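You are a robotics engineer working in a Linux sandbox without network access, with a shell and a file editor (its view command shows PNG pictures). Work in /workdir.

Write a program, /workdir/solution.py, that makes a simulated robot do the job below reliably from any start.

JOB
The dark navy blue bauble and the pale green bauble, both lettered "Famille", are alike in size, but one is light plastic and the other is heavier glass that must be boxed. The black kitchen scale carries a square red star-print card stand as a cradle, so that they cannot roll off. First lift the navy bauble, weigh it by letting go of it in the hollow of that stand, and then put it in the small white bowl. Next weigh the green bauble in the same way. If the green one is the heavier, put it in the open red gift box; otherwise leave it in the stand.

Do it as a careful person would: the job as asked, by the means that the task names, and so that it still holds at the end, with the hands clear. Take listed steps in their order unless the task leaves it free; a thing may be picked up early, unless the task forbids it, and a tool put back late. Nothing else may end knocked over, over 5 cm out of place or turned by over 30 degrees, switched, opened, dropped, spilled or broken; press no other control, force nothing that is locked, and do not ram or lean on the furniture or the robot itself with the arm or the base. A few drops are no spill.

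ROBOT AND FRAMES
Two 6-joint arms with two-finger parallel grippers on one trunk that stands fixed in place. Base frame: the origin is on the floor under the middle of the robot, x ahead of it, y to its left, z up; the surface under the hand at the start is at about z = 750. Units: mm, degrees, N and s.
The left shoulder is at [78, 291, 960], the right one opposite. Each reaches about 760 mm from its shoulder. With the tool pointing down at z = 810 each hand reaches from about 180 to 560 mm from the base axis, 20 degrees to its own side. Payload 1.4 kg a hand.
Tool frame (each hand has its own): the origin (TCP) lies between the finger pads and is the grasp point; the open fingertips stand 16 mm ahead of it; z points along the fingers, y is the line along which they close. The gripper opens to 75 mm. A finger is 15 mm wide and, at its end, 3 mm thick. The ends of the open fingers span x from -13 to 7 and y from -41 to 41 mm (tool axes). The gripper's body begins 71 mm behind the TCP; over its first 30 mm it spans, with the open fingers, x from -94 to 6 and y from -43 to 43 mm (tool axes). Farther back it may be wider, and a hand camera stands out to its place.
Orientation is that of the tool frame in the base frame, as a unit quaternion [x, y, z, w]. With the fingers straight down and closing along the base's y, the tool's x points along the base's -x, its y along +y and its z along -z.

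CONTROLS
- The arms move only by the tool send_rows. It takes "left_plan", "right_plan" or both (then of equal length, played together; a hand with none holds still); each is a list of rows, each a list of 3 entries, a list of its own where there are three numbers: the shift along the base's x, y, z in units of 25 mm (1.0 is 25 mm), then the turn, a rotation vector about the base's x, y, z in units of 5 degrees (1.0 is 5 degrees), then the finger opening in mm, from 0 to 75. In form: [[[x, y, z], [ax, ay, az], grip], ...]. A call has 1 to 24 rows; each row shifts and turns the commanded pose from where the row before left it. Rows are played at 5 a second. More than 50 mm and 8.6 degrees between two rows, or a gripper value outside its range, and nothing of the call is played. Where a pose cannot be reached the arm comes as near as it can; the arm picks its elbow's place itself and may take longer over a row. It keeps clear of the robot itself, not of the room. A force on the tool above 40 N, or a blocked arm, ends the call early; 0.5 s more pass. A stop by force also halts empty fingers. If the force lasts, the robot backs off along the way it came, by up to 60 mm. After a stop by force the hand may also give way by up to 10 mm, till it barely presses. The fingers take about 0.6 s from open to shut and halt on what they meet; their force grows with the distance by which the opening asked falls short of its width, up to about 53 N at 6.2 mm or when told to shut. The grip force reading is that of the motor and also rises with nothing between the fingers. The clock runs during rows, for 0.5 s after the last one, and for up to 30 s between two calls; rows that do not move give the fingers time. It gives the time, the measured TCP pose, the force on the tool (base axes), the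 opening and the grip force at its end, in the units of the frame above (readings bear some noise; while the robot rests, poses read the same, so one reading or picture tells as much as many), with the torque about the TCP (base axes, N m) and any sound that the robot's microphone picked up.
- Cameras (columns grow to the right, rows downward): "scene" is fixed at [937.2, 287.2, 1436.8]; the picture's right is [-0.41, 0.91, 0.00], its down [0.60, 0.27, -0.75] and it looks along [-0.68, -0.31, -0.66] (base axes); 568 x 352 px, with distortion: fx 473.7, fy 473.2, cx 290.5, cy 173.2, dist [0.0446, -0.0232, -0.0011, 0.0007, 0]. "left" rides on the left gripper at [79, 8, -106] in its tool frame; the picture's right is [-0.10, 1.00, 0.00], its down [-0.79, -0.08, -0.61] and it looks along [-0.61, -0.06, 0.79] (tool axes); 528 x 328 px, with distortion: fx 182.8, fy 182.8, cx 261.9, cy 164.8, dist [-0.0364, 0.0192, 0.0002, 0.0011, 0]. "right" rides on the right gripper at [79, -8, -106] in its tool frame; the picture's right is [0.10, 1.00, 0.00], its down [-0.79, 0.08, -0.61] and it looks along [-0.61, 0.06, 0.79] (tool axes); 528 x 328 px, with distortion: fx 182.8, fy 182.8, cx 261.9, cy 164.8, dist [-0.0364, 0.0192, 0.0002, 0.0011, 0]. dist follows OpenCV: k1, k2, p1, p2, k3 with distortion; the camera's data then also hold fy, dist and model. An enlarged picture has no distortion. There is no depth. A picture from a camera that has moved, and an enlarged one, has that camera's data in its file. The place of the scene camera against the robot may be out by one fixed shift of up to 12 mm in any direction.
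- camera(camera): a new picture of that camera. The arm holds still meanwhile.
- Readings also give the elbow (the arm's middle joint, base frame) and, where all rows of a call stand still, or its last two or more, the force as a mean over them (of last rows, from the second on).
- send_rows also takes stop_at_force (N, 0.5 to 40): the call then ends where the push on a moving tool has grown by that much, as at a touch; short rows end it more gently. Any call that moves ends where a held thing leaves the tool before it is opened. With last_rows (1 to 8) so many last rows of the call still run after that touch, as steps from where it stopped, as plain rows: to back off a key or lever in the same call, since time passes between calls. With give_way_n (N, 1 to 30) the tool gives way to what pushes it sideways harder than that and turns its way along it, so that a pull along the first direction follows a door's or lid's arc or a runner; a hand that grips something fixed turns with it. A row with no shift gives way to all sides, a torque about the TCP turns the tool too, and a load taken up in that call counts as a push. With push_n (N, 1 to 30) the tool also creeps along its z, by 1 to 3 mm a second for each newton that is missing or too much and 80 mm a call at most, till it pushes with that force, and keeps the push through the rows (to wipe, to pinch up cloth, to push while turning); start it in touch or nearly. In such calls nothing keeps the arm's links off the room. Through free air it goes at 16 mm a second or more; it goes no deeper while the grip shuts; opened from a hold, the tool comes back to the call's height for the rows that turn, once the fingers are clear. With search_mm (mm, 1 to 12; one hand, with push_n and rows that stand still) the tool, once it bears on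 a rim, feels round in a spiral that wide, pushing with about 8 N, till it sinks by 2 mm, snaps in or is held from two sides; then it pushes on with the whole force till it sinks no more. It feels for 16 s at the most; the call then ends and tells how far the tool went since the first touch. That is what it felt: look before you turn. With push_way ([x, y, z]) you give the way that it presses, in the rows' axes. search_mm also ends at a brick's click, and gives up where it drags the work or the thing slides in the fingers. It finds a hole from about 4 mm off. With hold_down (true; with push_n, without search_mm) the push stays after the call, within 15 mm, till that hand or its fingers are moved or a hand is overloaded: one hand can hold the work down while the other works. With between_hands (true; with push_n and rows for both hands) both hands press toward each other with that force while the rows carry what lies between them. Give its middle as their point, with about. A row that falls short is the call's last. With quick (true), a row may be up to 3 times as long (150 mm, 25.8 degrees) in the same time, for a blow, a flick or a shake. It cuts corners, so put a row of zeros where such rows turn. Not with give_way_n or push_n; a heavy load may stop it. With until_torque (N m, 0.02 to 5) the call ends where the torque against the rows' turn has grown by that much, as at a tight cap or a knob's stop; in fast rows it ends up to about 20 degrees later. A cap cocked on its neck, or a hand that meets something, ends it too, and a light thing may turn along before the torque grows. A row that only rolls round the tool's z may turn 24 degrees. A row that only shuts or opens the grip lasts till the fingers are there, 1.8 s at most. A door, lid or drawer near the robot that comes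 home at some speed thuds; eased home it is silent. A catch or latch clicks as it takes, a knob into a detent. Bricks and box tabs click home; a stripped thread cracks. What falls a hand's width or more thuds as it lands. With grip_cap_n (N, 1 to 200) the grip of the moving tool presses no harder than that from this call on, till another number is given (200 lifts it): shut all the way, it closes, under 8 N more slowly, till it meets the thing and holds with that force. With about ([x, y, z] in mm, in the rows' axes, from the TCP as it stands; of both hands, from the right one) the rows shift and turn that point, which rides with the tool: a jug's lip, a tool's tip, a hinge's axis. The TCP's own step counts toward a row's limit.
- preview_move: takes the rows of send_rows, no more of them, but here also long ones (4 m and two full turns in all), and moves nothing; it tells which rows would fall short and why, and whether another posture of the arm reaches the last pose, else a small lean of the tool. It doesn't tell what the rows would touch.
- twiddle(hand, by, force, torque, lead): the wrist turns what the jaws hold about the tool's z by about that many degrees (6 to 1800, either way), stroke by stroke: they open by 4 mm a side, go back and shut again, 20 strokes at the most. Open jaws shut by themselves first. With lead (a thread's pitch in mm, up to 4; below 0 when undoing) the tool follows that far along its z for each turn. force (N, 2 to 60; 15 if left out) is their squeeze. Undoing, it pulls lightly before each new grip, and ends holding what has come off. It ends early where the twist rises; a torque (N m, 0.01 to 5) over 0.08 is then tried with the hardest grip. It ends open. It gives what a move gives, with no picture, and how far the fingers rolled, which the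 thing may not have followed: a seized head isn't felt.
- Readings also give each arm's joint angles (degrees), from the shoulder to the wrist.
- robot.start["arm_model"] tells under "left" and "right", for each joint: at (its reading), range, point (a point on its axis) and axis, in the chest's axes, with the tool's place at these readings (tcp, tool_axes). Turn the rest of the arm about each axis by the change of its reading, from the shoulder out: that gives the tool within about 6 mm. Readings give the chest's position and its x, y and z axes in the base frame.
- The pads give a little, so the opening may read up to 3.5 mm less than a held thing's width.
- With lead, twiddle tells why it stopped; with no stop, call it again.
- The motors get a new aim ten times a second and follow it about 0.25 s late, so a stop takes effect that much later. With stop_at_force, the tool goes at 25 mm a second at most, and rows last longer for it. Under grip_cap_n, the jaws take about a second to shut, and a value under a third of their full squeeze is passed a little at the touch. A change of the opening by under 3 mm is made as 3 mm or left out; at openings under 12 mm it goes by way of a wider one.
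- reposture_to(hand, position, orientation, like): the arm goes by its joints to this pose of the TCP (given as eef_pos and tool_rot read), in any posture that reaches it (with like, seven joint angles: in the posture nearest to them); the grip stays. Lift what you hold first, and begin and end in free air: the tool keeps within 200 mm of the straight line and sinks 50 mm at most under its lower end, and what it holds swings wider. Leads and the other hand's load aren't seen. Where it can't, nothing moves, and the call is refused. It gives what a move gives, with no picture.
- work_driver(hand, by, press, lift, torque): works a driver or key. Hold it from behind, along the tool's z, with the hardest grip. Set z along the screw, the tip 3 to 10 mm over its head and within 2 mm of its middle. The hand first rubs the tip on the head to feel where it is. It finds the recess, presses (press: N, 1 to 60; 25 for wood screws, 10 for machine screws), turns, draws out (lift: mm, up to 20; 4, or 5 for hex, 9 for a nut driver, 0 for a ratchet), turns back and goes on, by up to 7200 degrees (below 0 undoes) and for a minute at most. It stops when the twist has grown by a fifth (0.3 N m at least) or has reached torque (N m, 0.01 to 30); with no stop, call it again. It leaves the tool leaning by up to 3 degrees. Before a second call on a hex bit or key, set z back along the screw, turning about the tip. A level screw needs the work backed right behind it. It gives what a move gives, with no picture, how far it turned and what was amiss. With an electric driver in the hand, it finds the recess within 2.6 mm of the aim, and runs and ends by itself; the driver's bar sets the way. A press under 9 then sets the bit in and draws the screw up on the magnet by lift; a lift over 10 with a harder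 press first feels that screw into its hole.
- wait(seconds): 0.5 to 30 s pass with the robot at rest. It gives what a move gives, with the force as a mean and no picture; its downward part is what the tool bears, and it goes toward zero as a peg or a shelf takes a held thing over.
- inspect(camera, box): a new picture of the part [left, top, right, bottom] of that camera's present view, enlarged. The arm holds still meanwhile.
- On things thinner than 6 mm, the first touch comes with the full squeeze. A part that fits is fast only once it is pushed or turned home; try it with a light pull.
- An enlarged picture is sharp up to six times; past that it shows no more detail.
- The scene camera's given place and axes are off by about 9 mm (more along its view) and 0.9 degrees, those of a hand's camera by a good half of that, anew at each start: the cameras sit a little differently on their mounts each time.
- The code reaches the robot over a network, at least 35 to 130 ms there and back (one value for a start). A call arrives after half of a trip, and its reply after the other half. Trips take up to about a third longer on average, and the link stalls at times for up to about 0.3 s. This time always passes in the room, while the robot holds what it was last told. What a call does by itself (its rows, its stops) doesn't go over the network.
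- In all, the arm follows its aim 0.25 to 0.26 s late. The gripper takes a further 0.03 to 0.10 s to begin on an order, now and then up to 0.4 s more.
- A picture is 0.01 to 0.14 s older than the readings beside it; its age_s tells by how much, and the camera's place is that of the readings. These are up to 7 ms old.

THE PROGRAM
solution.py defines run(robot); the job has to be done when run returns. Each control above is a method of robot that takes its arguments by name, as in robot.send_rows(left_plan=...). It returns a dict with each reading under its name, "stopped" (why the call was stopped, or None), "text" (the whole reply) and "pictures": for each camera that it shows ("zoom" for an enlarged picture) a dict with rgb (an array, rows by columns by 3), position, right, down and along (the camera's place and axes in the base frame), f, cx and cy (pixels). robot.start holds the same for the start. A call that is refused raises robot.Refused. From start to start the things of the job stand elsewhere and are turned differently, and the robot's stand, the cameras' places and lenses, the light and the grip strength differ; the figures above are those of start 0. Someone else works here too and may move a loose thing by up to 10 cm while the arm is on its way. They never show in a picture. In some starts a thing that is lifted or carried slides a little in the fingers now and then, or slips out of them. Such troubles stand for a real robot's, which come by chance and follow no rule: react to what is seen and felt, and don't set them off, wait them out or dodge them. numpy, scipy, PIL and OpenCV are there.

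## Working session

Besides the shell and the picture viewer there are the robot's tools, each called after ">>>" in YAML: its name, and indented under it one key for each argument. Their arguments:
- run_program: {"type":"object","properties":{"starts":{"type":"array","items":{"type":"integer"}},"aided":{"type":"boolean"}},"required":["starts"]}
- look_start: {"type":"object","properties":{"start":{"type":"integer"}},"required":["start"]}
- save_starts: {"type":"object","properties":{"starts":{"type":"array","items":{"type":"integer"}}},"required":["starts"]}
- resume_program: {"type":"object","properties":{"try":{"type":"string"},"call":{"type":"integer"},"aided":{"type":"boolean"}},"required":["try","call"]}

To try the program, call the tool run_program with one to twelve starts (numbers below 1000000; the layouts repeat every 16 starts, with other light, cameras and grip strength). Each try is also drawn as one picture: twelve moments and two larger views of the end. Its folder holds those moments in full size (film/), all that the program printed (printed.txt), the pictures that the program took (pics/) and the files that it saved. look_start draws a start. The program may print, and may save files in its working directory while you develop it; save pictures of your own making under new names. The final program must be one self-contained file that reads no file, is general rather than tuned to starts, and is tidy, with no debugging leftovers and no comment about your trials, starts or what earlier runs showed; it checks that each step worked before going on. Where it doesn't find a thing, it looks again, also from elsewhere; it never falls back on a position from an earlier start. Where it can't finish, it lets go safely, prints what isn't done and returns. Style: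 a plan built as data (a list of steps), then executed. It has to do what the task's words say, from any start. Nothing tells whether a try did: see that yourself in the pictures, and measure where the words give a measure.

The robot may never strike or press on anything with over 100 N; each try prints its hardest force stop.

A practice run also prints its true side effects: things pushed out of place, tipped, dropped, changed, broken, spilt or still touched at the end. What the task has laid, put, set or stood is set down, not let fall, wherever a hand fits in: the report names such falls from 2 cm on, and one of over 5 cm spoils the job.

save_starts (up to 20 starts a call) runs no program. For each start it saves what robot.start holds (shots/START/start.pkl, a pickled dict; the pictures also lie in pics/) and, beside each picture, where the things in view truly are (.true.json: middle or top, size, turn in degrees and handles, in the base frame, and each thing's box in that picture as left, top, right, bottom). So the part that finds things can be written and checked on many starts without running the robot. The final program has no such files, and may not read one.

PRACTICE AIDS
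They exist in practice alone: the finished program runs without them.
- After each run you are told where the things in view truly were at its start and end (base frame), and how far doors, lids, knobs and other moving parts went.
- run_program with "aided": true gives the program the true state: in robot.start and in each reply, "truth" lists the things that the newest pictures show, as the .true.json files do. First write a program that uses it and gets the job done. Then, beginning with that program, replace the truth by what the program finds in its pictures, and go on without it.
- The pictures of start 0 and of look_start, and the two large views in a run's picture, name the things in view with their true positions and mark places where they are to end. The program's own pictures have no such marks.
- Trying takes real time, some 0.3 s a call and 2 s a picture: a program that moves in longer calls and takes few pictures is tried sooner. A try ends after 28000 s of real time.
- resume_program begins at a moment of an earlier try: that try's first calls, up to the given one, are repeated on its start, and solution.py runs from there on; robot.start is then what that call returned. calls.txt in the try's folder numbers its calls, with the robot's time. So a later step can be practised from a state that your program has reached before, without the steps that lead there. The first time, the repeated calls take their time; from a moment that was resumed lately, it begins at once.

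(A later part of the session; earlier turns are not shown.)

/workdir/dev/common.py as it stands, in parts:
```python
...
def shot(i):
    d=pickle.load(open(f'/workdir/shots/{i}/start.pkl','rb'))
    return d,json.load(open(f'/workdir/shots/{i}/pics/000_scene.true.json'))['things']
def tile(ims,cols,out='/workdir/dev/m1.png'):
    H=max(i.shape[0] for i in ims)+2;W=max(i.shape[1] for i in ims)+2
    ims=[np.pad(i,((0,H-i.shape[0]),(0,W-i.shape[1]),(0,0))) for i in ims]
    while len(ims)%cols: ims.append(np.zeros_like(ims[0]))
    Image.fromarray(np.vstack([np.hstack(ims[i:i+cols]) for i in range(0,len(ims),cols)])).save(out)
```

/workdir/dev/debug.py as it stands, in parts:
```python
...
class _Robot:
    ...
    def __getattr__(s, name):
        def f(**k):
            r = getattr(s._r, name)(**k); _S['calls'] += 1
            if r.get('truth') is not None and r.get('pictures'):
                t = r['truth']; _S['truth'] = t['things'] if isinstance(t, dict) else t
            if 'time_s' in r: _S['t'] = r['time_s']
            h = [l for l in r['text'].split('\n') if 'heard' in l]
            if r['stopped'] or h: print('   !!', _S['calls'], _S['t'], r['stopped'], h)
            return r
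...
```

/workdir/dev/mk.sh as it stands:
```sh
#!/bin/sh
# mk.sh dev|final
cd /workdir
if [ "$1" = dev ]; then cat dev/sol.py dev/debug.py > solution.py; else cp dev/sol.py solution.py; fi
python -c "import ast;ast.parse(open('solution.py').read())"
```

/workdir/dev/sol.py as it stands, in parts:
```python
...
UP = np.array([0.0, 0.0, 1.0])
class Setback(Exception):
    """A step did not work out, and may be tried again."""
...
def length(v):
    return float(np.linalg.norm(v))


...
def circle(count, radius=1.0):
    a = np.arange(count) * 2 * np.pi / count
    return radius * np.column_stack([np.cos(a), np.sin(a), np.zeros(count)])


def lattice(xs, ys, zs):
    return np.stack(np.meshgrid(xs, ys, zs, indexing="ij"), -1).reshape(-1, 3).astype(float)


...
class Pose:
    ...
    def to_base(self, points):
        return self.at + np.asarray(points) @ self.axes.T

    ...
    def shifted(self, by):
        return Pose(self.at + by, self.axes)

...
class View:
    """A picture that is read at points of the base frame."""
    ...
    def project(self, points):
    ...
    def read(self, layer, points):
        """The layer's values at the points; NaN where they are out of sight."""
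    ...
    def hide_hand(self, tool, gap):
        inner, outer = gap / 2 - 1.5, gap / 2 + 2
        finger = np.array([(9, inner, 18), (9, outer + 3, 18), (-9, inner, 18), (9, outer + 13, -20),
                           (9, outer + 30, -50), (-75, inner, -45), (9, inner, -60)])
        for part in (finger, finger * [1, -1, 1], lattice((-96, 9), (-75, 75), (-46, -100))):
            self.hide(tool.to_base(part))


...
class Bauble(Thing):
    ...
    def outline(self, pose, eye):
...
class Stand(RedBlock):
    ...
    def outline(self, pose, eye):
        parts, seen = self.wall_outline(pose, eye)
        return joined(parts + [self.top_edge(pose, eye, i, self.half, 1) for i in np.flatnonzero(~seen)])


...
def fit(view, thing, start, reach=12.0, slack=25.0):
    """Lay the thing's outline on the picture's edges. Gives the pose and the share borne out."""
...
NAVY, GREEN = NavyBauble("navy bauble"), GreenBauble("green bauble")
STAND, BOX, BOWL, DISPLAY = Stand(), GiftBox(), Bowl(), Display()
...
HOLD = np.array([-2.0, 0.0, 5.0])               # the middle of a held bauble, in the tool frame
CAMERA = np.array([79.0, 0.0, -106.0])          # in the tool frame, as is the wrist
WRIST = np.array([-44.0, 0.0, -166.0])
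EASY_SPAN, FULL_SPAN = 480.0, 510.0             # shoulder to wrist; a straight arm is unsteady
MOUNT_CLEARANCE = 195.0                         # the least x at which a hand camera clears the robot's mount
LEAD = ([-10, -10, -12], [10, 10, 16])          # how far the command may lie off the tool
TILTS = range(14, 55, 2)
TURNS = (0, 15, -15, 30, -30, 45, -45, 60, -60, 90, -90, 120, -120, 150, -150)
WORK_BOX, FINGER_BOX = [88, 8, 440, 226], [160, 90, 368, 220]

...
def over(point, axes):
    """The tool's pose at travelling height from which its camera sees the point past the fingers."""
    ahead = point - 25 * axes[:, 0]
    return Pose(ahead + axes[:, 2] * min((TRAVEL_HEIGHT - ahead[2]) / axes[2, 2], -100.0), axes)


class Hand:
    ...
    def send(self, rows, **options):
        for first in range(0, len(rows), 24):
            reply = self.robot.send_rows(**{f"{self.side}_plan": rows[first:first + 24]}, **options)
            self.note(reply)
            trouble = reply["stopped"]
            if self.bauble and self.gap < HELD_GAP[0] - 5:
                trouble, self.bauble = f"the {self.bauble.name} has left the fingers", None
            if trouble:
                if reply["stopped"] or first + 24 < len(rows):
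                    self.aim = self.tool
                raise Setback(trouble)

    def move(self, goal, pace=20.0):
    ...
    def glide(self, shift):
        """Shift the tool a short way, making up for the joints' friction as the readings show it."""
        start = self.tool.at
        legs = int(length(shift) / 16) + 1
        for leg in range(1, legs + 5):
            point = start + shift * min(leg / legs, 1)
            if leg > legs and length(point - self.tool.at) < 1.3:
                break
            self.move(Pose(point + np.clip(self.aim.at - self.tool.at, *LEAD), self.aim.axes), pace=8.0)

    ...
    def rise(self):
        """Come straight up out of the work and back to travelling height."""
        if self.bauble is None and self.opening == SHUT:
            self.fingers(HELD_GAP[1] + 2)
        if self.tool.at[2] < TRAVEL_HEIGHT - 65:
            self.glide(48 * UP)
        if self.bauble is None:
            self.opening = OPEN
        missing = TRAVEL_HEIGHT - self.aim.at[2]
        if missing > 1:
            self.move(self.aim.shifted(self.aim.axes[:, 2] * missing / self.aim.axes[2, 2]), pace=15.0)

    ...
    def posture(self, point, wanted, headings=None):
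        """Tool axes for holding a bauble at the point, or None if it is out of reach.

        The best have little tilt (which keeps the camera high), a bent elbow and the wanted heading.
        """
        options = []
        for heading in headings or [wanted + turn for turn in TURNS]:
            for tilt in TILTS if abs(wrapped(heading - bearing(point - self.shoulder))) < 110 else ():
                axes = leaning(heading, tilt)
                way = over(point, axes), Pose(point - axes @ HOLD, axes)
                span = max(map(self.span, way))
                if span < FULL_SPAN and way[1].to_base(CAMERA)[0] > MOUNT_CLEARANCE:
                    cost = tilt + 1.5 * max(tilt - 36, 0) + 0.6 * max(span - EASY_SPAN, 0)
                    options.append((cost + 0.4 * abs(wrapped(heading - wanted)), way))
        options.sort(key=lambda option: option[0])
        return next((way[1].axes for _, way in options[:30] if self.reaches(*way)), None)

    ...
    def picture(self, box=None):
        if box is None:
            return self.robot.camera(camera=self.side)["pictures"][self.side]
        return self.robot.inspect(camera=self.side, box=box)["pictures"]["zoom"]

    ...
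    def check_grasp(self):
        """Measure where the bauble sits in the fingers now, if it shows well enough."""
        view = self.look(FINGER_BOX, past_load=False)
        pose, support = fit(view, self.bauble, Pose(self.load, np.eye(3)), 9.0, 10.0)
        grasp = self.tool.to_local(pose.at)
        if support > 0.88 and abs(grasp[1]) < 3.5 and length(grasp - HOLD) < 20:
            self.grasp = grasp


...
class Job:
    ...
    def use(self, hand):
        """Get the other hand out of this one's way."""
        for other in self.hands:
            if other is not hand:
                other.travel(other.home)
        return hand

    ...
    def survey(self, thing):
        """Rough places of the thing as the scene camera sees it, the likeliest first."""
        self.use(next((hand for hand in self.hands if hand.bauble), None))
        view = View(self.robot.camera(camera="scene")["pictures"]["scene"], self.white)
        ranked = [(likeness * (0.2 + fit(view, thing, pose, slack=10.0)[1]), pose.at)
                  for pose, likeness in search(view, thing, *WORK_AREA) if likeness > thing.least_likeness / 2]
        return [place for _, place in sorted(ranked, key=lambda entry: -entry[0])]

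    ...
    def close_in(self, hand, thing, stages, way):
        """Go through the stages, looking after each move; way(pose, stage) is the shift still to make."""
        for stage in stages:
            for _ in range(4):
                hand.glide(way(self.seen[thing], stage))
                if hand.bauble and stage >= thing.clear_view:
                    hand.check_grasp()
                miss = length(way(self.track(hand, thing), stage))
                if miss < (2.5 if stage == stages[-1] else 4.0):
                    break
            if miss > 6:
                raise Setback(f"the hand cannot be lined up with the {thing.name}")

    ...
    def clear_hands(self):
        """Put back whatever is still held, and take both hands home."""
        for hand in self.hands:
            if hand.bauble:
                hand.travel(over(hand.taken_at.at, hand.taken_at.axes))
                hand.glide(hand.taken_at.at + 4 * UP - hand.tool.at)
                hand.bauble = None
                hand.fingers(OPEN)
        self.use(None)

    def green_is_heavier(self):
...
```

>>> look_start:
  start: 14

```text
time_s: 0.0
left_eef_pos: [346.1, 185.9, 951.0]
left_tool_rot: [0.0, 1.0, 0.004, -0.007]
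left_force: [0.0, 0.5, -0.5]
left_torque: [0.04, -0.02, 0.02]
left_finger_gap: 74.9
left_finger_force: 0.1
left_joint angles: [19.1, 18.0, 0.0, 90.5, 72.5, 90.2, 19.1]
left_elbow: [156.0, 267.0, 1211.0]
right_eef_pos: [359.4, -473.7, 951.0]
right_tool_rot: [0.002, 1.0, -0.007, 0.002]
right_force: [-0.2, -0.2, -0.2]
right_torque: [0.01, -0.02, -0.01]
right_finger_gap: 74.9
right_finger_force: 0.0
right_joint angles: [-26.6, 24.7, 0.0, 80.9, 73.8, 90.6, -26.4]
right_elbow: [176.9, -358.1, 1200.1]
chest position: [0.1, -0.1, 960.1]
chest axes: [[1.0, -0.0002, 0.0], [0.0002, 1.0, 0.0], [0.0, 0.0, 1.0]]
pictures: runs/011_start14/pics/000_scene.png, runs/011_start14/pics/000_right.png, runs/011_start14/pics/000_left.png
```

```bash
cd /workdir && python - <<'E'
import sys; sys.path.insert(0,'dev')
from common import *
d,T=shot(14)
for t in T:
    c=t.get('centre',t.get('top'))
    if c and 400<c[0]<800 and -250<c[1]<300: print(t['name'],c,t.get('size'),t.get('yaw'))
E
```

```text
bauble [541.0, 3.0, 814.0] [60.0, 60.0, 65.0] -27.0
bauble [642.0, 5.0, 801.0] [60.0, 60.0, 65.0] -32.0
```

```bash
cd /workdir && python -c "
from PIL import Image
im=Image.open('runs/011_start14/pics/000_scene.png');print(im.size)
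im.resize((im.width*2,im.height*2),Image.LANCZOS).save('dev/m1.png')"
```

```text
(568, 352)
```

View /workdir/dev/m1.png

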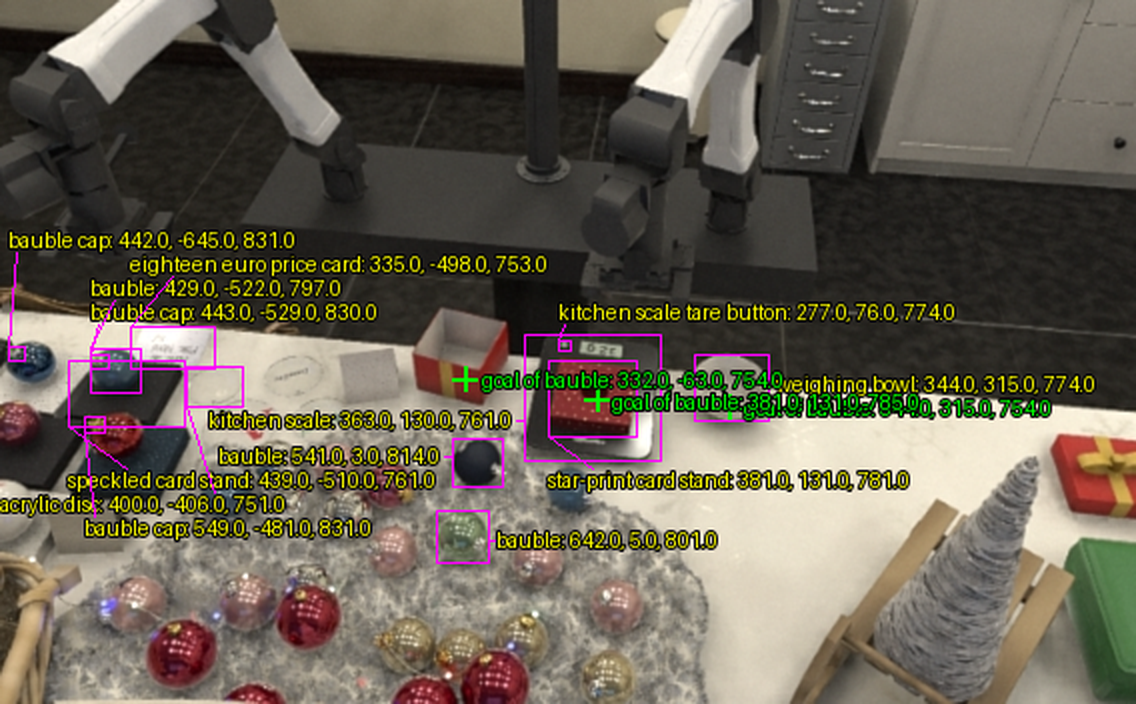

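```bash
cd /workdir/dev && cat > offl.py <<'E'
import pickle,numpy as np,cv2,importlib
import sol
from sol import *
from common import tile
np.set_printoptions(precision=1,suppress=True,linewidth=200)
def load(run):
    return pickle.load(open(f'/workdir/runs/{run}/fits.pkl','rb'))
def view_of(e):
    p=dict(e['pic']);p['rgb']=cv2.imdecode(np.frombuffer(p['rgb'],np.uint8),1)
    v=View(p,e['white'],e['eye']-np.array(p['position']))
    v.hidden=np.unpackbits(e['hidden'])[:v.hidden.size].reshape(v.hidden.shape)
    return v
def draw(v,thing,pose,txt,sc=1.0,col=(0,255,255)):
    im=v.picture['rgb'].copy()
    im[v.hidden>0]=(im[v.hidden>0]*0.6+[60,0,0]).astype(np.uint8)
    for u in v.project(thing.outline(pose,v.eye)[0])[::2]: cv2.circle(im,tuple(int(round(x)) for x in u),1,col,-1)
    im=cv2.resize(im,None,fx=sc,fy=sc,interpolation=cv2.INTER_AREA)
    cv2.putText(im,txt,(3,13),0,0.45,(255,255,0),1);return im
TH={t.name:t for t in (NAVY,GREEN,STAND,BOX,BOWL,DISPLAY)}
E
python - <<'E'
from offl import *
L=load('009_start0');ims=[]
for e in L:
    if e['call'] in (44,54,77,160) and 'navy' in e['thing']:
        v=view_of(e);print(e['call'],v.size,e['sup'])
        ims.append(draw(v,NAVY,Pose(*e['pose']),str(e['call'])))
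tile(ims,2)
E
```

```text
44 [528 328] 1.0
54 [528 328] 0.9102564102564102
77 [528 328] 0.9210526315789473
160 [528 328] 1.0
```

View /workdir/dev/m1.png

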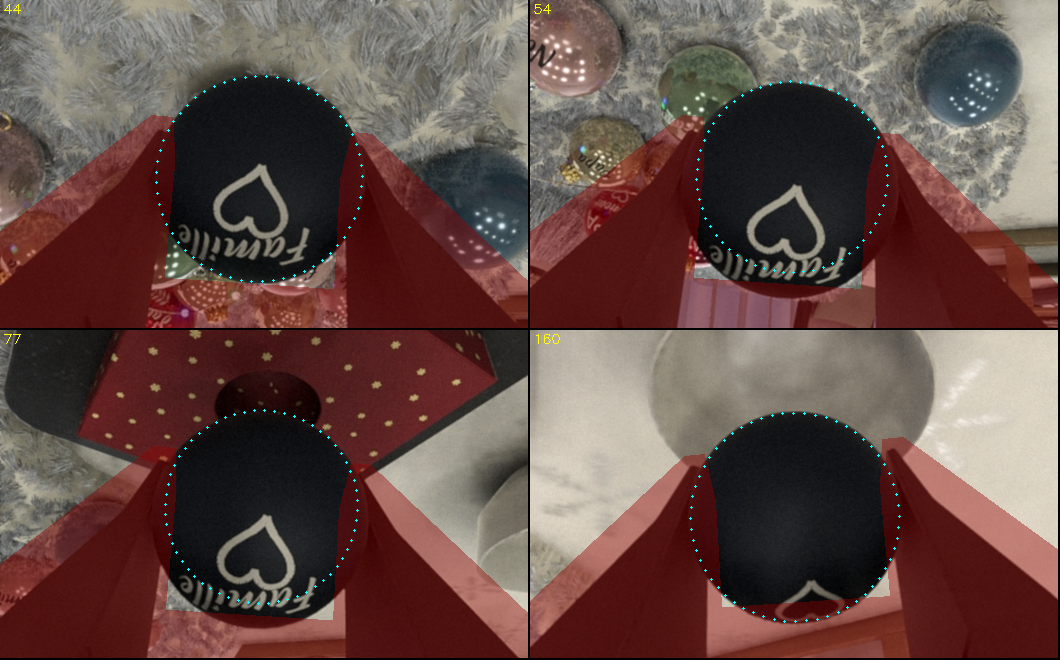

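```bash
cd /workdir/dev && python - <<'E'
from offl import *
L=load('009_start0');ims=[]
for e in L:
    if 'dist' in e['pic'] and e['pic']['f']<200 and e['call'] in (57,149,13,351):
        v=view_of(e);print(e['call'],v.size,e['sup'],e['thing'])
        ims.append(draw(v,TH[e['thing']],Pose(*e['pose']),str(e['call'])))
tile(ims[::2],2)
E
```

```text
13 [528 328] 1.0 navy bauble
13 [528 328] 1.0 navy bauble
57 [528 328] 1.0 red card stand
57 [528 328] 1.0 red card stand
149 [528 328] 0.9916666666666667 white bowl
149 [528 328] 0.9833333333333333 white bowl
351 [528 328] 0.6451612903225806 gift box
351 [528 328] 0.64 gift box
```

View /workdir/dev/m1.png

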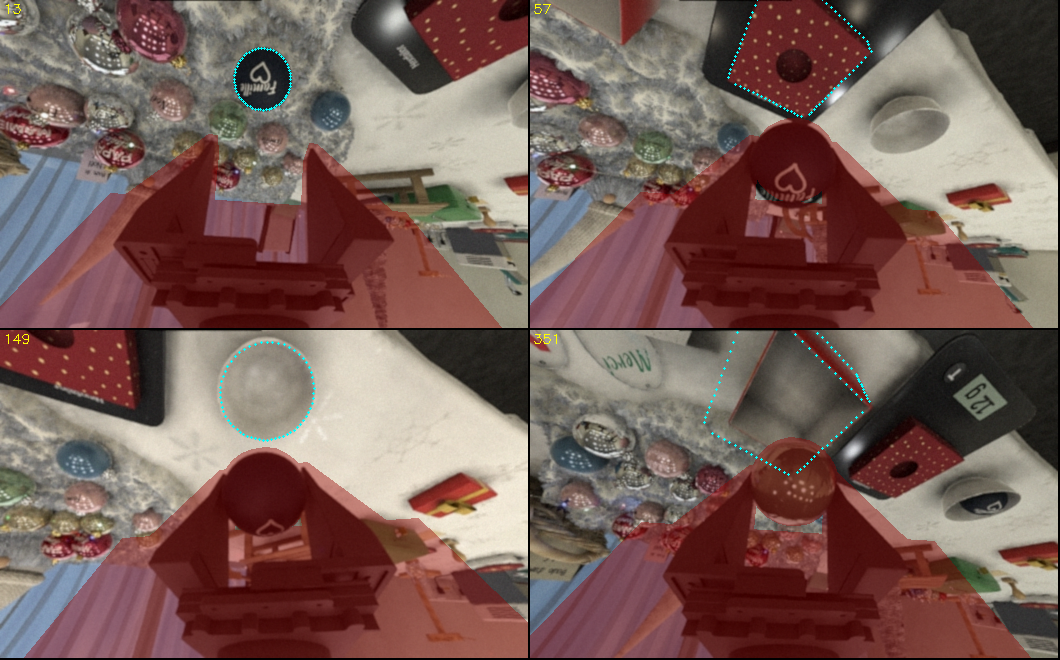

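```bash
cd /workdir/dev && python - <<'E'
s=open('sol.py').read()
def rep(a,b,n=1):
    global s
    assert s.count(a)==n,(a,s.count(a)); s=s.replace(a,b)
rep("lattice((-96, 9), (-75, 75), (-46, -100))","lattice((-96, 9), (-75, 75), (-60, -100))")
rep("[160, 90, 368, 220]","[150, 92, 378, 234]")
rep("EASY_SPAN, FULL_SPAN = 480.0, 510.0 ","EASY_SPAN, FULL_SPAN = 478.0, 508.0 ")
rep("TILTS = range(14, 55, 2)","LIFT = 48.0\nTILTS = range(14, 55, 2)")
rep("self.glide(48 * UP)","self.glide(LIFT * UP)")
rep("""            if trouble:
                if reply["stopped"] or first + 24 < len(rows):
                    self.aim = self.tool
                raise Setback(trouble)
""","""            if reply["stopped"] or "short" in reply["text"] or (trouble and first + 24 < len(rows)):
                self.aim = self.tool
            if trouble:
                raise Setback(trouble)
""")
rep("""        for leg in range(1, legs + 5):
            point = start + shift * min(leg / legs, 1)
            if leg > legs and length(point - self.tool.at) < 1.3:
""","""        for leg in range(1, legs + 4):
            point = start + shift * min(leg / legs, 1)
            if leg > legs and length(point - self.tool.at) < 2.0:
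""")
rep("""                way = over(point, axes), Pose(point - axes @ HOLD, axes)
                span = max(map(self.span, way))
                if span < FULL_SPAN and way[1].to_base(CAMERA)[0] > MOUNT_CLEARANCE:
                    cost = tilt + 1.5 * max(tilt - 36, 0) + 0.6 * max(span - EASY_SPAN, 0)
""","""                holding = Pose(point - axes @ HOLD, axes)
                way = over(point, axes), holding, holding.shifted(LIFT * UP)
                span = max(map(self.span, way))
                if span < FULL_SPAN and holding.to_base(CAMERA)[0] > MOUNT_CLEARANCE:
                    cost = tilt + 3 * max(tilt - 42, 0) + 0.6 * max(span - EASY_SPAN, 0)
""")
rep("if support > 0.88 and abs","if support > 0.93 and abs")
rep("""        self.use(next((hand for hand in self.hands if hand.bauble), None))
""","""        self.use(None)
""")
rep("if miss < (2.5 if stage == stages[-1] else 4.0):","if miss < (3.0 if stage == stages[-1] else 5.0):")
rep("if miss > 6:","if miss > 7:")
open('sol.py','w').write(s)
d=open('debug.py').read()
d=d.replace("""            h = [l for l in r['text'].split('\\n') if 'heard' in l]""","""            h = [l for l in r['text'].split('\\n') if 'heard' in l or (name != 'preview_move' and 'short' in l)]""")
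open('debug.py','w').write(d)
E
python - <<'E'
from offl import *
import json
L=load('009_start0')
for e in L:
    if e['reach']==9 and e['slack']==10:
        v=view_of(e); th=TH[e['thing']]
        p=v.picture
        # tool pose is not logged: reveal the strip between the fingers
        v2=view_of(e); H=v2.hidden; rows=np.flatnonzero(H[:,264]); 
        r0=rows[rows>200][0]; cols=np.flatnonzero(H[r0-6]==0); cols=cols[(cols>120)&(cols<400)]
        H[r0-6:,cols.min():cols.max()]=0
        a,sa=fit(v2,th,Pose(*e['start']),9,10)
        print(e['call'],e['thing'],round(e['sup'],2),round(sa,2),a.at-e['pose'][0])
E
cd /workdir; dev/mk.sh dev
```

```text
44 navy bauble 1.0 1.0 [-0.3 -0.1  0.1]
54 navy bauble 0.91 1.0 [-9.3 -6.4 10.1]
69 navy bauble 0.88 0.87 [-0.1 -0.2  0.2]
77 navy bauble 0.92 1.0 [-8.1 -5.4 10.6]
140 navy bauble 1.0 1.0 [-0.2  0.   0.4]
146 navy bauble 1.0 1.0 [-0.1 -0.2  0.2]
160 navy bauble 1.0 1.0 [-0.3 -0.2  0.4]
165 navy bauble 1.0 1.0 [-0.2 -0.   0.4]
230 green bauble 1.0 1.0 [ 0.3  0.3 -0.3]
240 green bauble 1.0 1.0 [ 0.5  0.3 -0.3]
255 green bauble 1.0 1.0 [ 1.5  1.3 -2. ]
260 green bauble 1.0 1.0 [ 1.9  1.3 -2.1]
267 green bauble 1.0 1.0 [ 0.9  0.5 -0.9]
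338 green bauble 1.0 1.0 [ 0.1  0.2 -0.1]
348 green bauble 1.0 1.0 [0. 0. 0.]
364 green bauble 1.0 1.0 [0. 0. 0.]
369 green bauble 1.0 1.0 [-0.  -0.  -0.1]
```

>>> run_program:
  starts: [14,3,7,10]
  aided: true

```text
start 14: the program ran to its end; ended at 430 s after 396 calls; force stops 0; side effects: gift box was pushed out of place; gift box is still touched; picture: runs/012_start14/film.png
truly, at the start (base frame, mm): bauble middle [541.0, 3.0, 814.0], turned -27.0 degrees; red star-print card stand top [381.0, 131.0, 785.0], turned -93.0 degrees; bead bowl top [344.0, 315.0, 754.0], turned -136.0 degrees; bauble middle [642.0, 5.0, 801.0], turned -32.0 degrees; gift box top [332.0, -63.0, 754.0], turned 79.0 degrees; bauble cap middle [443.0, -529.0, 830.0], turned -56.0 degrees; bauble middle [429.0, -522.0, 797.0], turned -56.0 degrees; star-print card stand middle [381.0, 131.0, 781.0], turned -90.0 degrees; kitchen scale middle [363.0, 130.0, 761.0], turned -90.0 degrees; eighteen euro price card middle [335.0, -498.0, 753.0], turned -86.0 degrees; speckled card stand middle [439.0, -510.0, 761.0], turned -89.0 degrees; acrylic disc middle [400.0, -406.0, 751.0], turned -70.0 degrees; kitchen scale tare button middle [277.0, 76.0, 774.0], slid to -0.0 (shut 0.0, open 2.0); weighing bowl middle [344.0, 315.0, 774.0], turned -136.0 degrees; bauble cap middle [549.0, -481.0, 831.0], turned -60.0 degrees; bauble cap middle [442.0, -645.0, 831.0], turned -64.0 degrees
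truly, at the end (base frame, mm): bauble middle [338.0, 315.0, 783.0], turned -19.0 degrees; red star-print card stand top [375.0, 134.0, 784.0], turned -93.0 degrees; bead bowl top [345.0, 317.0, 754.0], turned -137.0 degrees; bauble middle [288.0, -328.0, 963.0], turned -87.0 degrees; gift box middle [271.0, -329.0, 971.0], turned 94.0 degrees; weighing bowl middle [345.0, 317.0, 774.0], turned -137.0 degrees; wooden peg middle [263.0, -363.0, 746.0], turned -90.0 degrees; acrylic disc middle [367.0, -303.0, 751.0], turned -60.0 degrees; christmas disc price card middle [377.0, -184.0, 787.0], turned -72.0 degrees; acrylic disc middle [400.0, -406.0, 751.0], turned -70.0 degrees; eighteen euro price card middle [335.0, -498.0, 753.0], turned -86.0 degrees; acrylic disc middle [444.0, -237.0, 751.0], turned -52.0 degrees; star-print card stand middle [375.0, 134.0, 781.0], turned -90.0 degrees; acrylic disc middle [469.0, -341.0, 751.0], turned -62.0 degrees; bauble cap middle [443.0, -529.0, 830.0], turned -56.0 degrees; bauble middle [429.0, -522.0, 797.0], turned -56.0 degrees
truly, parts that move: kitchen scale tare button slides from 0 (shut) to 2 (open) mm: -0 at the start, -0 to -0 on the way, -0 at the end
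  0.2  -0.1 -28.7]
Setback while trying to put the green bauble in the box: the green bauble does not lie in the gift box.
   posture right [333.3 -58.9 792.1] (41, 14)
   [353 383.6] spot r green bau [412.9  -8.1 826.7] sup 0.59 tool [-78.3 -13.2  95.6] true [331. -64. 892.]
   posture right [412.9  -8.1 826.7] (-15, 14)
   [357 387.3] spot r green bau [551.6 -75.9 803.3] sup 0.47 tool [-119.4  -31.1  159.8] true [ 570. -103.  787.]
   posture right [551.6 -75.9 803.3] (-15, 28)
   [361 390.1] spot r green bau [680.4 -58.1 835.9] sup 0.75 tool [-101.2   48.2  131.5] true [664. -77. 788.]
   posture right [680.4 -58.1 835.9] (15, 48)
   [364] spot green bauble: none near (array([680.4, -58.1, 835.9]),)
Setback while trying to put the green bauble in the box: the green bauble is not where it was.
   posture right [591.1 -92.9 835.9] (21, 32)
   [368 395.1] spot r green bau [771.4  53.5 801. ] sup 0.61 tool [-164.6   70.2  230.6] true [664. -77. 788.]
   posture right [771.4  53.5 801. ] None
Setback while trying to put the green bauble in the box: the green bauble is out of reach.
   posture right [570.5 -46.4 801. ] (26, 30)
   [372 397.1] spot r green bau [740.9 114.6 791.4] sup 0.65 tool [-164.9   71.3  231.3] true [664. -77. 788.]
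   posture right [740.9 114.6 791.4] None
Setback while trying to put the green bauble in the box: the green bauble is out of reach.
   posture right [546.9  -3.6 791.4] (31, 30)
   [376 399.0] spot r green bau [690.  151.4 780.8] sup 0.63 tool [-157.7   57.6  220.2] true [549. 120. 786.]
   posture left [690.  151.4 780.8] (-15, 42)
   [380] spot green bauble: none near (array([690. , 151.4, 780.8]),)
Setback while trying to put the green bauble in the box: the green bauble is not where it was.
   posture left [614.9 169.1 780.8] (-13, 30)
   [383] spot green bauble: none near (array([690. , 151.4, 780.8]),)
   survey green bauble
   posture right [ 300. -220.  795.] (18, 14)
   [388] spot green bauble: none near (array([ 300., -220.,  795.]),)
   posture right [300. -60. 795.] (45, 14)
   [392 421.0] spot r green bau [361.5  56.8 786.4] sup 0.68 tool [-99.3  39.5 144.2] true [306. -56. 892.]
   posture right [361.5  56.8 786.4] (-15, 14)
   [395] spot green bauble: none near (array([361.5,  56.8, 786.4]),)
Setback while trying to put the green bauble in the box: the green bauble is not where it was.
Not done: put the green bauble in the box; see that the green bauble is in the stand; see that the navy bauble is in the bowl.

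start 3: the program ran to its end; ended at 250 s after 251 calls; force stops 0; side effects: fur bauble broken; fur bauble/cap was pushed out of place; picture: runs/012_start3/film.png
truly, at the start (base frame, mm): bauble middle [441.0, -47.0, 814.0], turned -27.0 degrees; red star-print card stand top [281.0, 81.0, 785.0], turned -93.0 degrees; bead bowl top [310.0, 233.0, 754.0], turned 5.0 degrees; bauble middle [542.0, -45.0, 801.0], turned -32.0 degrees; gift box top [245.0, -85.0, 754.0], turned -67.0 degrees; gift box middle [245.0, -85.0, 786.0], turned -67.0 degrees; bauble cap middle [464.0, 101.0, 795.0], turned -25.0 degrees; weighing bowl middle [310.0, 233.0, 774.0], turned 5.0 degrees; christmas disc price card middle [277.0, -234.0, 787.0], turned -72.0 degrees; star-print card stand middle [281.0, 81.0, 781.0], turned -90.0 degrees; bauble middle [449.0, 70.0, 786.0], turned -25.0 degrees; bauble cap middle [457.0, -15.0, 823.0], turned -27.0 degrees; kitchen scale middle [263.0, 80.0, 761.0], turned -90.0 degrees; bauble middle [470.0, -153.0, 787.0], turned -32.0 degrees; bauble cap middle [473.0, -193.0, 797.0], turned -33.0 degrees; bauble cap middle [488.0, -123.0, 794.0], turned -32.0 degrees
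truly, at the end (base frame, mm): bauble middle [308.0, 237.0, 785.0], turned 1.0 degrees; red star-print card stand top [280.0, 82.0, 785.0], turned -93.0 degrees; bead bowl top [309.0, 233.0, 754.0], turned 5.0 degrees; bauble middle [6948.0, -16999.0, -59999.0], turned -32.0 degrees; gift box top [245.0, -85.0, 754.0], turned -67.0 degrees; christmas disc price card middle [277.0, -234.0, 787.0], turned -72.0 degrees; acrylic disc middle [267.0, -353.0, 751.0], turned -60.0 degrees; weighing bowl middle [309.0, 233.0, 774.0], turned 5.0 degrees; acrylic disc middle [344.0, -287.0, 751.0], turned -52.0 degrees; acrylic disc middle [369.0, -391.0, 751.0], turned -62.0 degrees; bauble middle [454.0, -303.0, 789.0], turned -36.0 degrees; acrylic disc middle [300.0, -456.0, 751.0], turned -70.0 degrees; wooden peg middle [163.0, -413.0, 746.0], turned -90.0 degrees; bauble cap middle [476.0, -273.0, 795.0], turned -36.0 degrees; bauble middle [453.0, -223.0, 790.0], turned -33.0 degrees; bauble cap middle [511.0, -284.0, 831.0], turned -41.0 degrees
truly, parts that move: kitchen scale tare button slides from 0 (shut) to 2 (open) mm: -0 at the start, -0 to -0 on the way, -0 at the end
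5] spot r green bau [526.5 -72.1 812.7] sup 0.93 tool [19.6  2.1 91.9] true [ 564. -127.  788.]
   posture right [526.5 -72.1 812.7] (26, 22)
   [202 205.1] spot r green bau [531.1 -65.4 805.3] sup 0.90 tool [ 10.3   5.6 103.7] true [ 564. -127.  788.]
       glide [  0.6   6.5 -45.3] -> [-1 -6 37] [ 1 0 22] [0 0 0] lead [ 3.2  2.5 -6.2]
   [206 210.1] track r green bau [536.6 -68.  794.1] sup 0.82 tool [-0.2 -5.1 72.3] true [ 564. -127.  788.]
       glide [  4.7  -3.4 -12.1] -> [-1 2 0] [ 0 1 -1] lead [ 4.3 -1.4 -5.2]
     track failed 209 [547. -71. 782.] 0.8166666666666667
Setback while trying to lay the green bauble in the stand: the green bauble is not where it was.
   posture right [536.6 -68.  794.1] (26, 22)
   [214 216.6] spot r green bau [567.3 -27.9 736.3] sup 0.84 tool [ -4.7  21.8 183.2] true [557.  43. 788.]
   posture right [567.3 -27.9 736.3] (28, 30)
   [218 218.5] spot r green bau [543.  -53.2 784.1] sup 0.88 tool [ 18.2  -9.7 121.2] true [ 564. -127.  788.]
   posture right [543.  -53.2 784.1] (28, 24)
   [222 220.4] spot r green bau [529.8 -70.1 808.9] sup 0.96 tool [25.4 -9.9 94.3] true [ 564. -127.  788.]
   posture right [529.8 -70.1 808.9] (28, 22)
   [226 222.1] spot r green bau [527.8 -72.9 813.3] sup 0.91 tool [19.1 -2.6 98.4] true [ 564. -127.  788.]
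       glide [ -4.1  -5.5 -43.4] -> [ 3 3 27] [ 2 2 13] [ 0 0 -1] lead [5.3 1.9 3.2]
     track failed 230 [542.6 -66.7 786.1] 0.8166666666666667
Setback while trying to lay the green bauble in the stand: the green bauble is not where it was.
   posture right [527.8 -72.9 813.3] (26, 22)
   [235 229.8] spot r green bau [527.2 -71.2 813.5] sup 0.91 tool [ 18.5   1.9 104.1] true [ 564. -127.  788.]
   posture right [527.2 -71.2 813.5] (26, 22)
   [239 231.5] spot r green bau [526.1 -70.1 813. ] sup 0.94 tool [ 19.1   2.  104.3] true [ 564. -127.  788.]
       glide [ -4.4  -0.  -48.9] -> [ 4 0 38] [ 2 0 23] [ 1 0 11] [1 1 3] [ 0 0 -1] lead [ 3.9  2.8 -3.3]
   [245 238.7] track r green bau [536.9 -67.4 794.3] sup 0.80 tool [-6.4 -2.5 80.7] true [ 564. -127.  788.]
       glide [ 11.3   2.7 -17.9] -> [-9 -2 6] [2 2 1] [1 1 0] lead [ 4.   0.6 -1.3]
     track failed 249 [546.7 -71.2 783.1] 0.7916666666666666
Setback while trying to lay the green bauble in the stand: the green bauble is not where it was.
Not done: lay the green bauble in the stand; weigh the green bauble; put the green bauble in the box; see that the green bauble is in the stand; see that the navy bauble is in the bowl.

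start 7: the program ran to its end; ended at 562 s after 543 calls; force stops 0; side effects: fur bauble broken; fur bauble/cap was pushed out of place; picture: runs/012_start7/film.png
truly, at the start (base frame, mm): bauble middle [491.0, -96.0, 814.0], turned -27.0 degrees; red star-print card stand top [331.0, 31.0, 785.0], turned -93.0 degrees; bead bowl top [306.0, 210.0, 754.0], turned 101.0 degrees; bauble middle [592.0, -95.0, 801.0], turned -32.0 degrees; gift box top [312.0, -161.0, 754.0], turned 88.0 degrees; gift box middle [312.0, -161.0, 786.0], turned 88.0 degrees; christmas disc price card middle [327.0, -284.0, 787.0], turned -72.0 degrees; star-print card stand middle [331.0, 31.0, 781.0], turned -90.0 degrees; weighing bowl middle [306.0, 210.0, 774.0], turned 101.0 degrees; kitchen scale middle [313.0, 30.0, 761.0], turned -90.0 degrees; bauble middle [503.0, -273.0, 790.0], turned -33.0 degrees; bauble middle [520.0, -203.0, 787.0], turned -32.0 degrees; bauble cap middle [523.0, -243.0, 797.0], turned -33.0 degrees; bauble cap middle [507.0, -65.0, 823.0], turned -27.0 degrees; bauble cap middle [538.0, -173.0, 794.0], turned -32.0 degrees; acrylic disc middle [394.0, -337.0, 751.0], turned -52.0 degrees
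truly, at the end (base frame, mm): bauble middle [299.0, 213.0, 784.0], turned -24.0 degrees; red star-print card stand top [327.0, 46.0, 784.0], turned -86.0 degrees; bead bowl top [306.0, 210.0, 754.0], turned 101.0 degrees; bauble middle [7001.0, -17048.0, -60001.0], turned -22.0 degrees; gift box top [312.0, -161.0, 754.0], turned 88.0 degrees; christmas disc price card middle [327.0, -284.0, 787.0], turned -72.0 degrees; bauble cap middle [312.0, 247.0, 791.0], turned -24.0 degrees; acrylic disc middle [317.0, -403.0, 751.0], turned -60.0 degrees; weighing bowl middle [306.0, 210.0, 774.0], turned 101.0 degrees; acrylic disc middle [394.0, -337.0, 751.0], turned -52.0 degrees; gift box middle [312.0, -161.0, 786.0], turned 88.0 degrees; wooden peg middle [213.0, -463.0, 746.0], turned -90.0 degrees; acrylic disc middle [419.0, -441.0, 751.0], turned -62.0 degrees; bauble middle [504.0, -353.0, 789.0], turned -36.0 degrees; acrylic disc middle [350.0, -506.0, 751.0], turned -70.0 degrees; bauble middle [503.0, -273.0, 790.0], turned -33.0 degrees
truly, parts that move: kitchen scale tare button slides from 0 (shut) to 2 (open) mm: -0 at the start, -0 to -0 on the way, -0 at the end
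[332.1  20.7 822.1] (111, 14)
   [472 479.4] spot r green bau [330.1  63.5 759.9] sup 0.92 tool [ -3.  -14.5 166.2] true [299. 213. 784.]
   posture right [330.1  63.5 759.9] (111, 14)
   [476 481.2] spot r green bau [328.6  60.5 758.2] sup 0.89 tool [ 23.2   3.  147.9] true [299. 213. 784.]
       glide [ -1.4  -4.3 -91.4] -> [ 2 8 80] [ 0 4 58] [-1 2 47] [ 1 3 31] [-1 0 15] [1 2 2] [-2 -1 -3] [-2 -2 -3] [1 0 2] lead [ 3.5 -1.4 -1.7]
     track failed 486 [309.   82.1 731.6] 0.825
Setback while trying to put the green bauble in the box: the green bauble is not where it was.
   posture right [328.6  60.5 758.2] (53, 14)
       glide [ 0.  0. 48.] -> [ 0 -2 -42] [ 0 -1 -30] [ 0  0 -11] [1 0 0] lead [2.3 1.7 9.8]
   [495 504.9] spot r green bau [329.7  23.4 824.3] sup 0.86 tool [ 34.3 -22.9  69.7] true [499.  20. 786.]
   posture right [329.7  23.4 824.3] (111, 14)
   [499 508.7] spot r green bau [324.5  41.1 763.5] sup 0.97 tool [ 18.4  -6.  154.4] true [299. 213. 784.]
   posture right [324.5  41.1 763.5] (111, 14)
   [503 510.5] spot r green bau [320.8  49.6 748.9] sup 0.94 tool [ 22.2   6.8 161.2] true [299. 213. 784.]
       glide [  -5.4   -0.4 -104.2] -> [ 3 0 90] [ 3 -1 73] [ 3 0 60] [ 3 0 44] [ 2 0 30] [ 4 2 17] [0 0 3] [0 0 2] lead [ -6.   -2.9 -11.8]
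     track failed 512 [296.8  82.1 714.2] 0.9083333333333333
Setback while trying to put the green bauble in the box: the green bauble is not where it was.
   posture right [320.8  49.6 748.9] (53, 14)
       glide [ 0.  0. 48.] -> [ 0  0 -47] [ -7 -6 -35] [ -1  0 -10] [ 0 0 -2] lead [ 1.6  2.4 10.8]
   [521 533.2] spot r green bau [342.2  49.4 758.2] sup 0.93 tool [  6.7 -18.2 143.4] true [499.  20. 786.]
   posture right [342.2  49.4 758.2] (111, 14)
   [525 537.0] spot r green bau [317.   45.4 749.9] sup 0.93 tool [ 22.4  24.6 155.5] true [299. 213. 784.]
   posture right [317.   45.4 749.9] (111, 14)
   [529 538.7] spot r green bau [317.6  47.  749.5] sup 0.96 tool [ 19.6  -0.5 149.8] true [299. 213. 784.]
       glide [ -0.1  -0.1 -92.3] -> [-1 0 79] [ 0 2 69] [ 0 2 46] [ 0 -1 30] [-1 0 17] [0 0 2] lead [-1.1 -1.5 -7.5]
     track failed 536 [300.   81.4 713.3] 0.8666666666666667
Setback while trying to put the green bauble in the box: the green bauble is not where it was.
       glide [ 0.  0. 48.] -> [ -2 -1 -47] [ -2 -3 -30] [ 0  0 -12] [ 0 0 -1] lead [ 3.2  1.7 10.5]
Not done: put the green bauble in the box; see that the green bauble is in the stand; see that the navy bauble is in the bowl.

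start 10: the program ran to its end; ended at 371 s after 374 calls; force stops 0; side effects: gift box was pushed out of place; fur bauble is still touched; gift box is still touched; picture: runs/012_start10/film.png
truly, at the start (base frame, mm): bauble middle [491.0, -46.0, 814.0], turned -27.0 degrees; red star-print card stand top [331.0, 81.0, 785.0], turned -93.0 degrees; bead bowl top [365.0, 238.0, 754.0], turned -8.0 degrees; bauble middle [592.0, -45.0, 801.0], turned -32.0 degrees; star-print card stand middle [331.0, 81.0, 781.0], turned -90.0 degrees; weighing bowl middle [365.0, 238.0, 774.0], turned -8.0 degrees; kitchen scale middle [313.0, 80.0, 761.0], turned -90.0 degrees; bauble cap middle [514.0, 101.0, 795.0], turned -25.0 degrees; bauble middle [499.0, 70.0, 786.0], turned -25.0 degrees; bauble cap middle [393.0, -579.0, 830.0], turned -56.0 degrees; kitchen scale tare button middle [227.0, 26.0, 774.0], slid to -0.0 (shut 0.0, open 2.0); bauble middle [379.0, -572.0, 797.0], turned -56.0 degrees; acrylic disc middle [350.0, -456.0, 751.0], turned -70.0 degrees; wooden peg middle [213.0, -413.0, 746.0], turned -90.0 degrees; eighteen euro price card middle [285.0, -548.0, 753.0], turned -86.0 degrees; bauble cap middle [507.0, -15.0, 823.0], turned -27.0 degrees
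truly, at the end (base frame, mm): bauble middle [356.0, 238.0, 783.0], turned -23.0 degrees; red star-print card stand top [329.0, 84.0, 784.0], turned -93.0 degrees; bead bowl top [365.0, 238.0, 754.0], turned -8.0 degrees; bauble middle [296.0, -332.0, 965.0], turned -159.0 degrees; gift box middle [280.0, -330.0, 973.0], turned 3.0 degrees; christmas disc price card middle [327.0, -234.0, 787.0], turned -72.0 degrees; bauble cap middle [369.0, 271.0, 775.0], turned -23.0 degrees; acrylic disc middle [317.0, -353.0, 751.0], turned -60.0 degrees; weighing bowl middle [365.0, 238.0, 774.0], turned -8.0 degrees; wooden peg middle [213.0, -413.0, 746.0], turned -90.0 degrees; acrylic disc middle [394.0, -287.0, 751.0], turned -52.0 degrees; acrylic disc middle [350.0, -456.0, 751.0], turned -70.0 degrees; acrylic disc middle [419.0, -391.0, 751.0], turned -62.0 degrees; bauble middle [504.0, -303.0, 789.0], turned -36.0 degrees; bauble cap middle [526.0, -273.0, 795.0], turned -36.0 degrees; bauble middle [503.0, -223.0, 790.0], turned -33.0 degrees
truly, parts that move: kitchen scale tare button slides from 0 (shut) to 2 (open) mm: -0 at the start, -0 to -0 on the way, -0 at the end
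2.9 -39.2 822.1] sup 0.76 tool [-90.  -11.3 105.9] true [318. -83. 898.]
   posture right [412.9 -39.2 822.1] (23, 14)
   [329 324.7] spot r green bau [518.8  60.4 815.2] sup 0.68 tool [-111.6   47.5  140.5] true [499.  70. 786.]
   posture right [518.8  60.4 815.2] (23, 36)
   [332] spot green bauble: none near (array([518.8,  60.4, 815.2]),)
Setback while trying to put the green bauble in the box: the green bauble is not where it was.
   posture right [508.1  52.  815.2] (38, 32)
   [335] spot green bauble: none near (array([518.8,  60.4, 815.2]),)
   survey green bauble [248.  68. 802.]
   posture right [248.  68. 802.] (63, 14)
   [341 340.1] spot r green bau [264.  193.1 808.1] sup 0.61 tool [-99.3  43.3 122.6] true [356. 238. 783.]
   posture right [264.  193.1 808.1] (68, 24)
   [344] spot green bauble: none near (array([264. , 193.1, 808.1]),)
Setback while trying to put the green bauble in the box: the green bauble is not where it was.
   posture right [264.  193.1 808.1] (68, 24)
   [347 342.5] spot r green bau [331.1 359.8 792.3] sup 0.56 tool [-139.6    2.   187.7] true [356. 238. 783.]
   posture left [331.1 359.8 792.3] (23, 14)
   [352] spot green bauble: none near (array([331.1, 359.8, 792.3]),)
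Setback while trying to put the green bauble in the box: the green bauble is not where it was.
   posture left [331.1 359.8 792.3] (12, 14)
   [355] spot green bauble: none near (array([331.1, 359.8, 792.3]),)
   survey green bauble
   posture right [ 300. -220.  795.] (18, 14)
   [361 358.4] spot r green bau [ 421.2 -178.3  835.4] sup 0.72 tool [-111.6    1.8  102. ] true [ 503. -223.  790.]
   posture right [ 421.2 -178.3  835.4] (23, 14)
   [365 361.1] spot r green bau [532.7 -81.  823.3] sup 0.61 tool [-113.    48.3  145.7] true [ 520. -153.  787.]
   posture right [532.7 -81.  823.3] (23, 24)
   [369 363.8] spot r green bau [686.3  23.9 803.4] sup 0.57 tool [-141.6   37.6  192.9] true [ 614. -127.  788.]
   posture right [686.3  23.9 803.4] None
Setback while trying to put the green bauble in the box: the green bauble is out of reach.
   posture right [566.1 -38.3 803.4] (27, 30)
   [373 365.7] spot r green bau [699.6  31.7 819.7] sup 0.75 tool [-123.6    4.4  164.6] true [607.  43. 788.]
   posture right [699.6  31.7 819.7] None
Setback while trying to put the green bauble in the box: the green bauble is out of reach.
Not done: put the green bauble in the box; see that the green bauble is in the stand; see that the navy bauble is in the bowl.
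```

```bash
cd /workdir; for k in 3 7; do echo "=== $k"; grep -n -B14 -A3 -m1 '!!' runs/012_start$k/printed.txt | cut -c1-220; grep -n '!!' runs/012_start$k/printed.txt | cut -c1-250; grep -n "shows" runs/012_start$k/printed.txt; done
```

```text
=== 3
64-       glide [ 0.  0. 48.] -> [ -5  1 -42] [ 0  0 -24] [ 0  0 -12] [0 0 0] lead [ 2.5 -1.   4.1]
65-   sees_in True [ -1.2   1.  -15.7]
66-Done: put the navy bauble in the bowl.
67-   survey green bauble [500. -34. 802.]
68-   posture right [500. -34. 802.] (31, 20)
69-   [138 152.0] spot r green bau [545.2 -43.7 794.6] sup 0.99 tool [ -3.  -29.5 122.2] true [542. -45. 801.]
70-   posture right [545.2 -43.7 794.6] (28, 26)
71-   [142 153.8] spot r green bau [546.3 -46.9 796. ] sup 1.00 tool [ 17.8  -3.9 104. ] true [542. -45. 801.]
72-       glide [  2.2  -3.2 -48.3] -> [-1 3 39] [-1 2 26] [-1 1 15] [2 1 7] [ 0 0 -1] lead [-1.  -1.8 -7.6]
73-   [148 161.1] track r green bau [544.3 -48.1 796.7] sup 0.99 tool [ 1.   0.1 57.5] true [542. -45. 801.]
74-       glide [  9.6   5.2 -28.6] -> [-8 -5 10] [ 1 0 -1] lead [ 1.5  0.7 -3. ]
75-   [151 164.0] track r green bau [543.8 -48.5 798. ] sup 1.00 tool [-2.1  0.2 24.8] true [542. -45. 801.]
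76-       glide [  7.6   4.3 -17.8] -> [-4 -3 9] [1 0 0] lead [ 1.4  1.4 -3.6]
77-   [154 167.0] track r green bau [543.9 -48.6 798.6] sup 1.00 tool [-1.8  0.2  4.2] true [542. -45. 801.]
78:   !! 155 170.5 stopped in row 4 (right hand): the held thing left the tool; the commanded pose is now the measured one ['heard: crash']
79-Setback while trying to lay the green bauble in the stand: stopped in row 4 (right hand): the held thing left the tool; the commanded pose is now the measured one.
80-   posture right [543.9 -48.6 798.6] (27, 26)
81-       glide [ 0.  0. 48.] -> [ -6 -3 -49] [ 3  1 -19] [ 2  1 -15] [-4 -2 -4] [ 2 1 10] [1 0 3] [0 0 0] lead [5.5 2.8 2.7]
78:   !! 155 170.5 stopped in row 4 (right hand): the held thing left the tool; the commanded pose is now the measured one ['heard: crash']
38:With the navy bauble the scale shows 24 g.
=== 7
155-With the green bauble the scale shows 28 g.
156-Done: weigh the green bauble.
157-   posture right [331.1  35.1 815. ] (51, 14)
158-   [340 342.8] spot r green bau [334.1  34.6 813. ] sup 1.00 tool [ 23.8  -6.2 103.6] true [331.  36. 814.]
159-   posture right [334.1  34.6 813. ] (66, 14)
160-   [344 344.8] spot r green bau [332.7  35.  813. ] sup 1.00 tool [ 25.4   1.2 102.1] true [331.  36. 814.]
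161-       glide [ -7.6 -14.5 -47.5] -> [ 6 12 33] [ 3 7 19] [ 2 3 13] [0 0 0] lead [ 0.6 -0.5  4.6]
162-   [349 350.4] track r green bau [334.5  38.2 809.7] sup 1.00 tool [-5.6 -0.4 64.1] true [331.  36. 814.]
163-       glide [ 2.2  3.9 -3.2] -> [-1 -2 3] [-1 -2 3] [ 1 0 -1] lead [ 1.9  3.4 -0.9]
164-   [353 354.1] track r green bau [333.8  37.6 810.2] sup 1.00 tool [-0.7  1.  58.3] true [331.  36. 814.]
165-       glide [  1.6   5.9 -30.7] -> [ 3 2 21] [1 0 0] lead [-2.7 -1.5 -6.5]
166-   [356 357.1] track r green bau [331.7  37.2 812.1] sup 1.00 tool [-0.1  2.7 24.7] true [331.  36. 814.]
167-       glide [ -1.1   3.9 -19.6] -> [ 1 -3 10] [ 1 0 -2] lead [-3.8 -0.3 -5. ]
168-   [359 360.0] track r green bau [331.5  37.6 812.8] sup 1.00 tool [-2.7  1.   2.8] true [331.  36. 814.]
169:   !! 360 362.3 stopped in row 3 (right hand): the held thing left the tool; the commanded pose is now the measured one ['heard: crash']
170-Setback while trying to put the green bauble in the box: stopped in row 3 (right hand): the held thing left the tool; the commanded pose is now the measured one.
171-   posture right [331.5  37.6 812.8] (51, 14)
172-       glide [ 0.  0. 48.] -> [ -2 -3 -45] [ 1  1 -22] [ 0 -1 -13] [ 0 0 -1] lead [1.6 2.8 8.9]
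169:   !! 360 362.3 stopped in row 3 (right hand): the held thing left the tool; the commanded pose is now the measured one ['heard: crash']
44:With the navy bauble the scale shows 24 g.
155:With the green bauble the scale shows 28 g.
```

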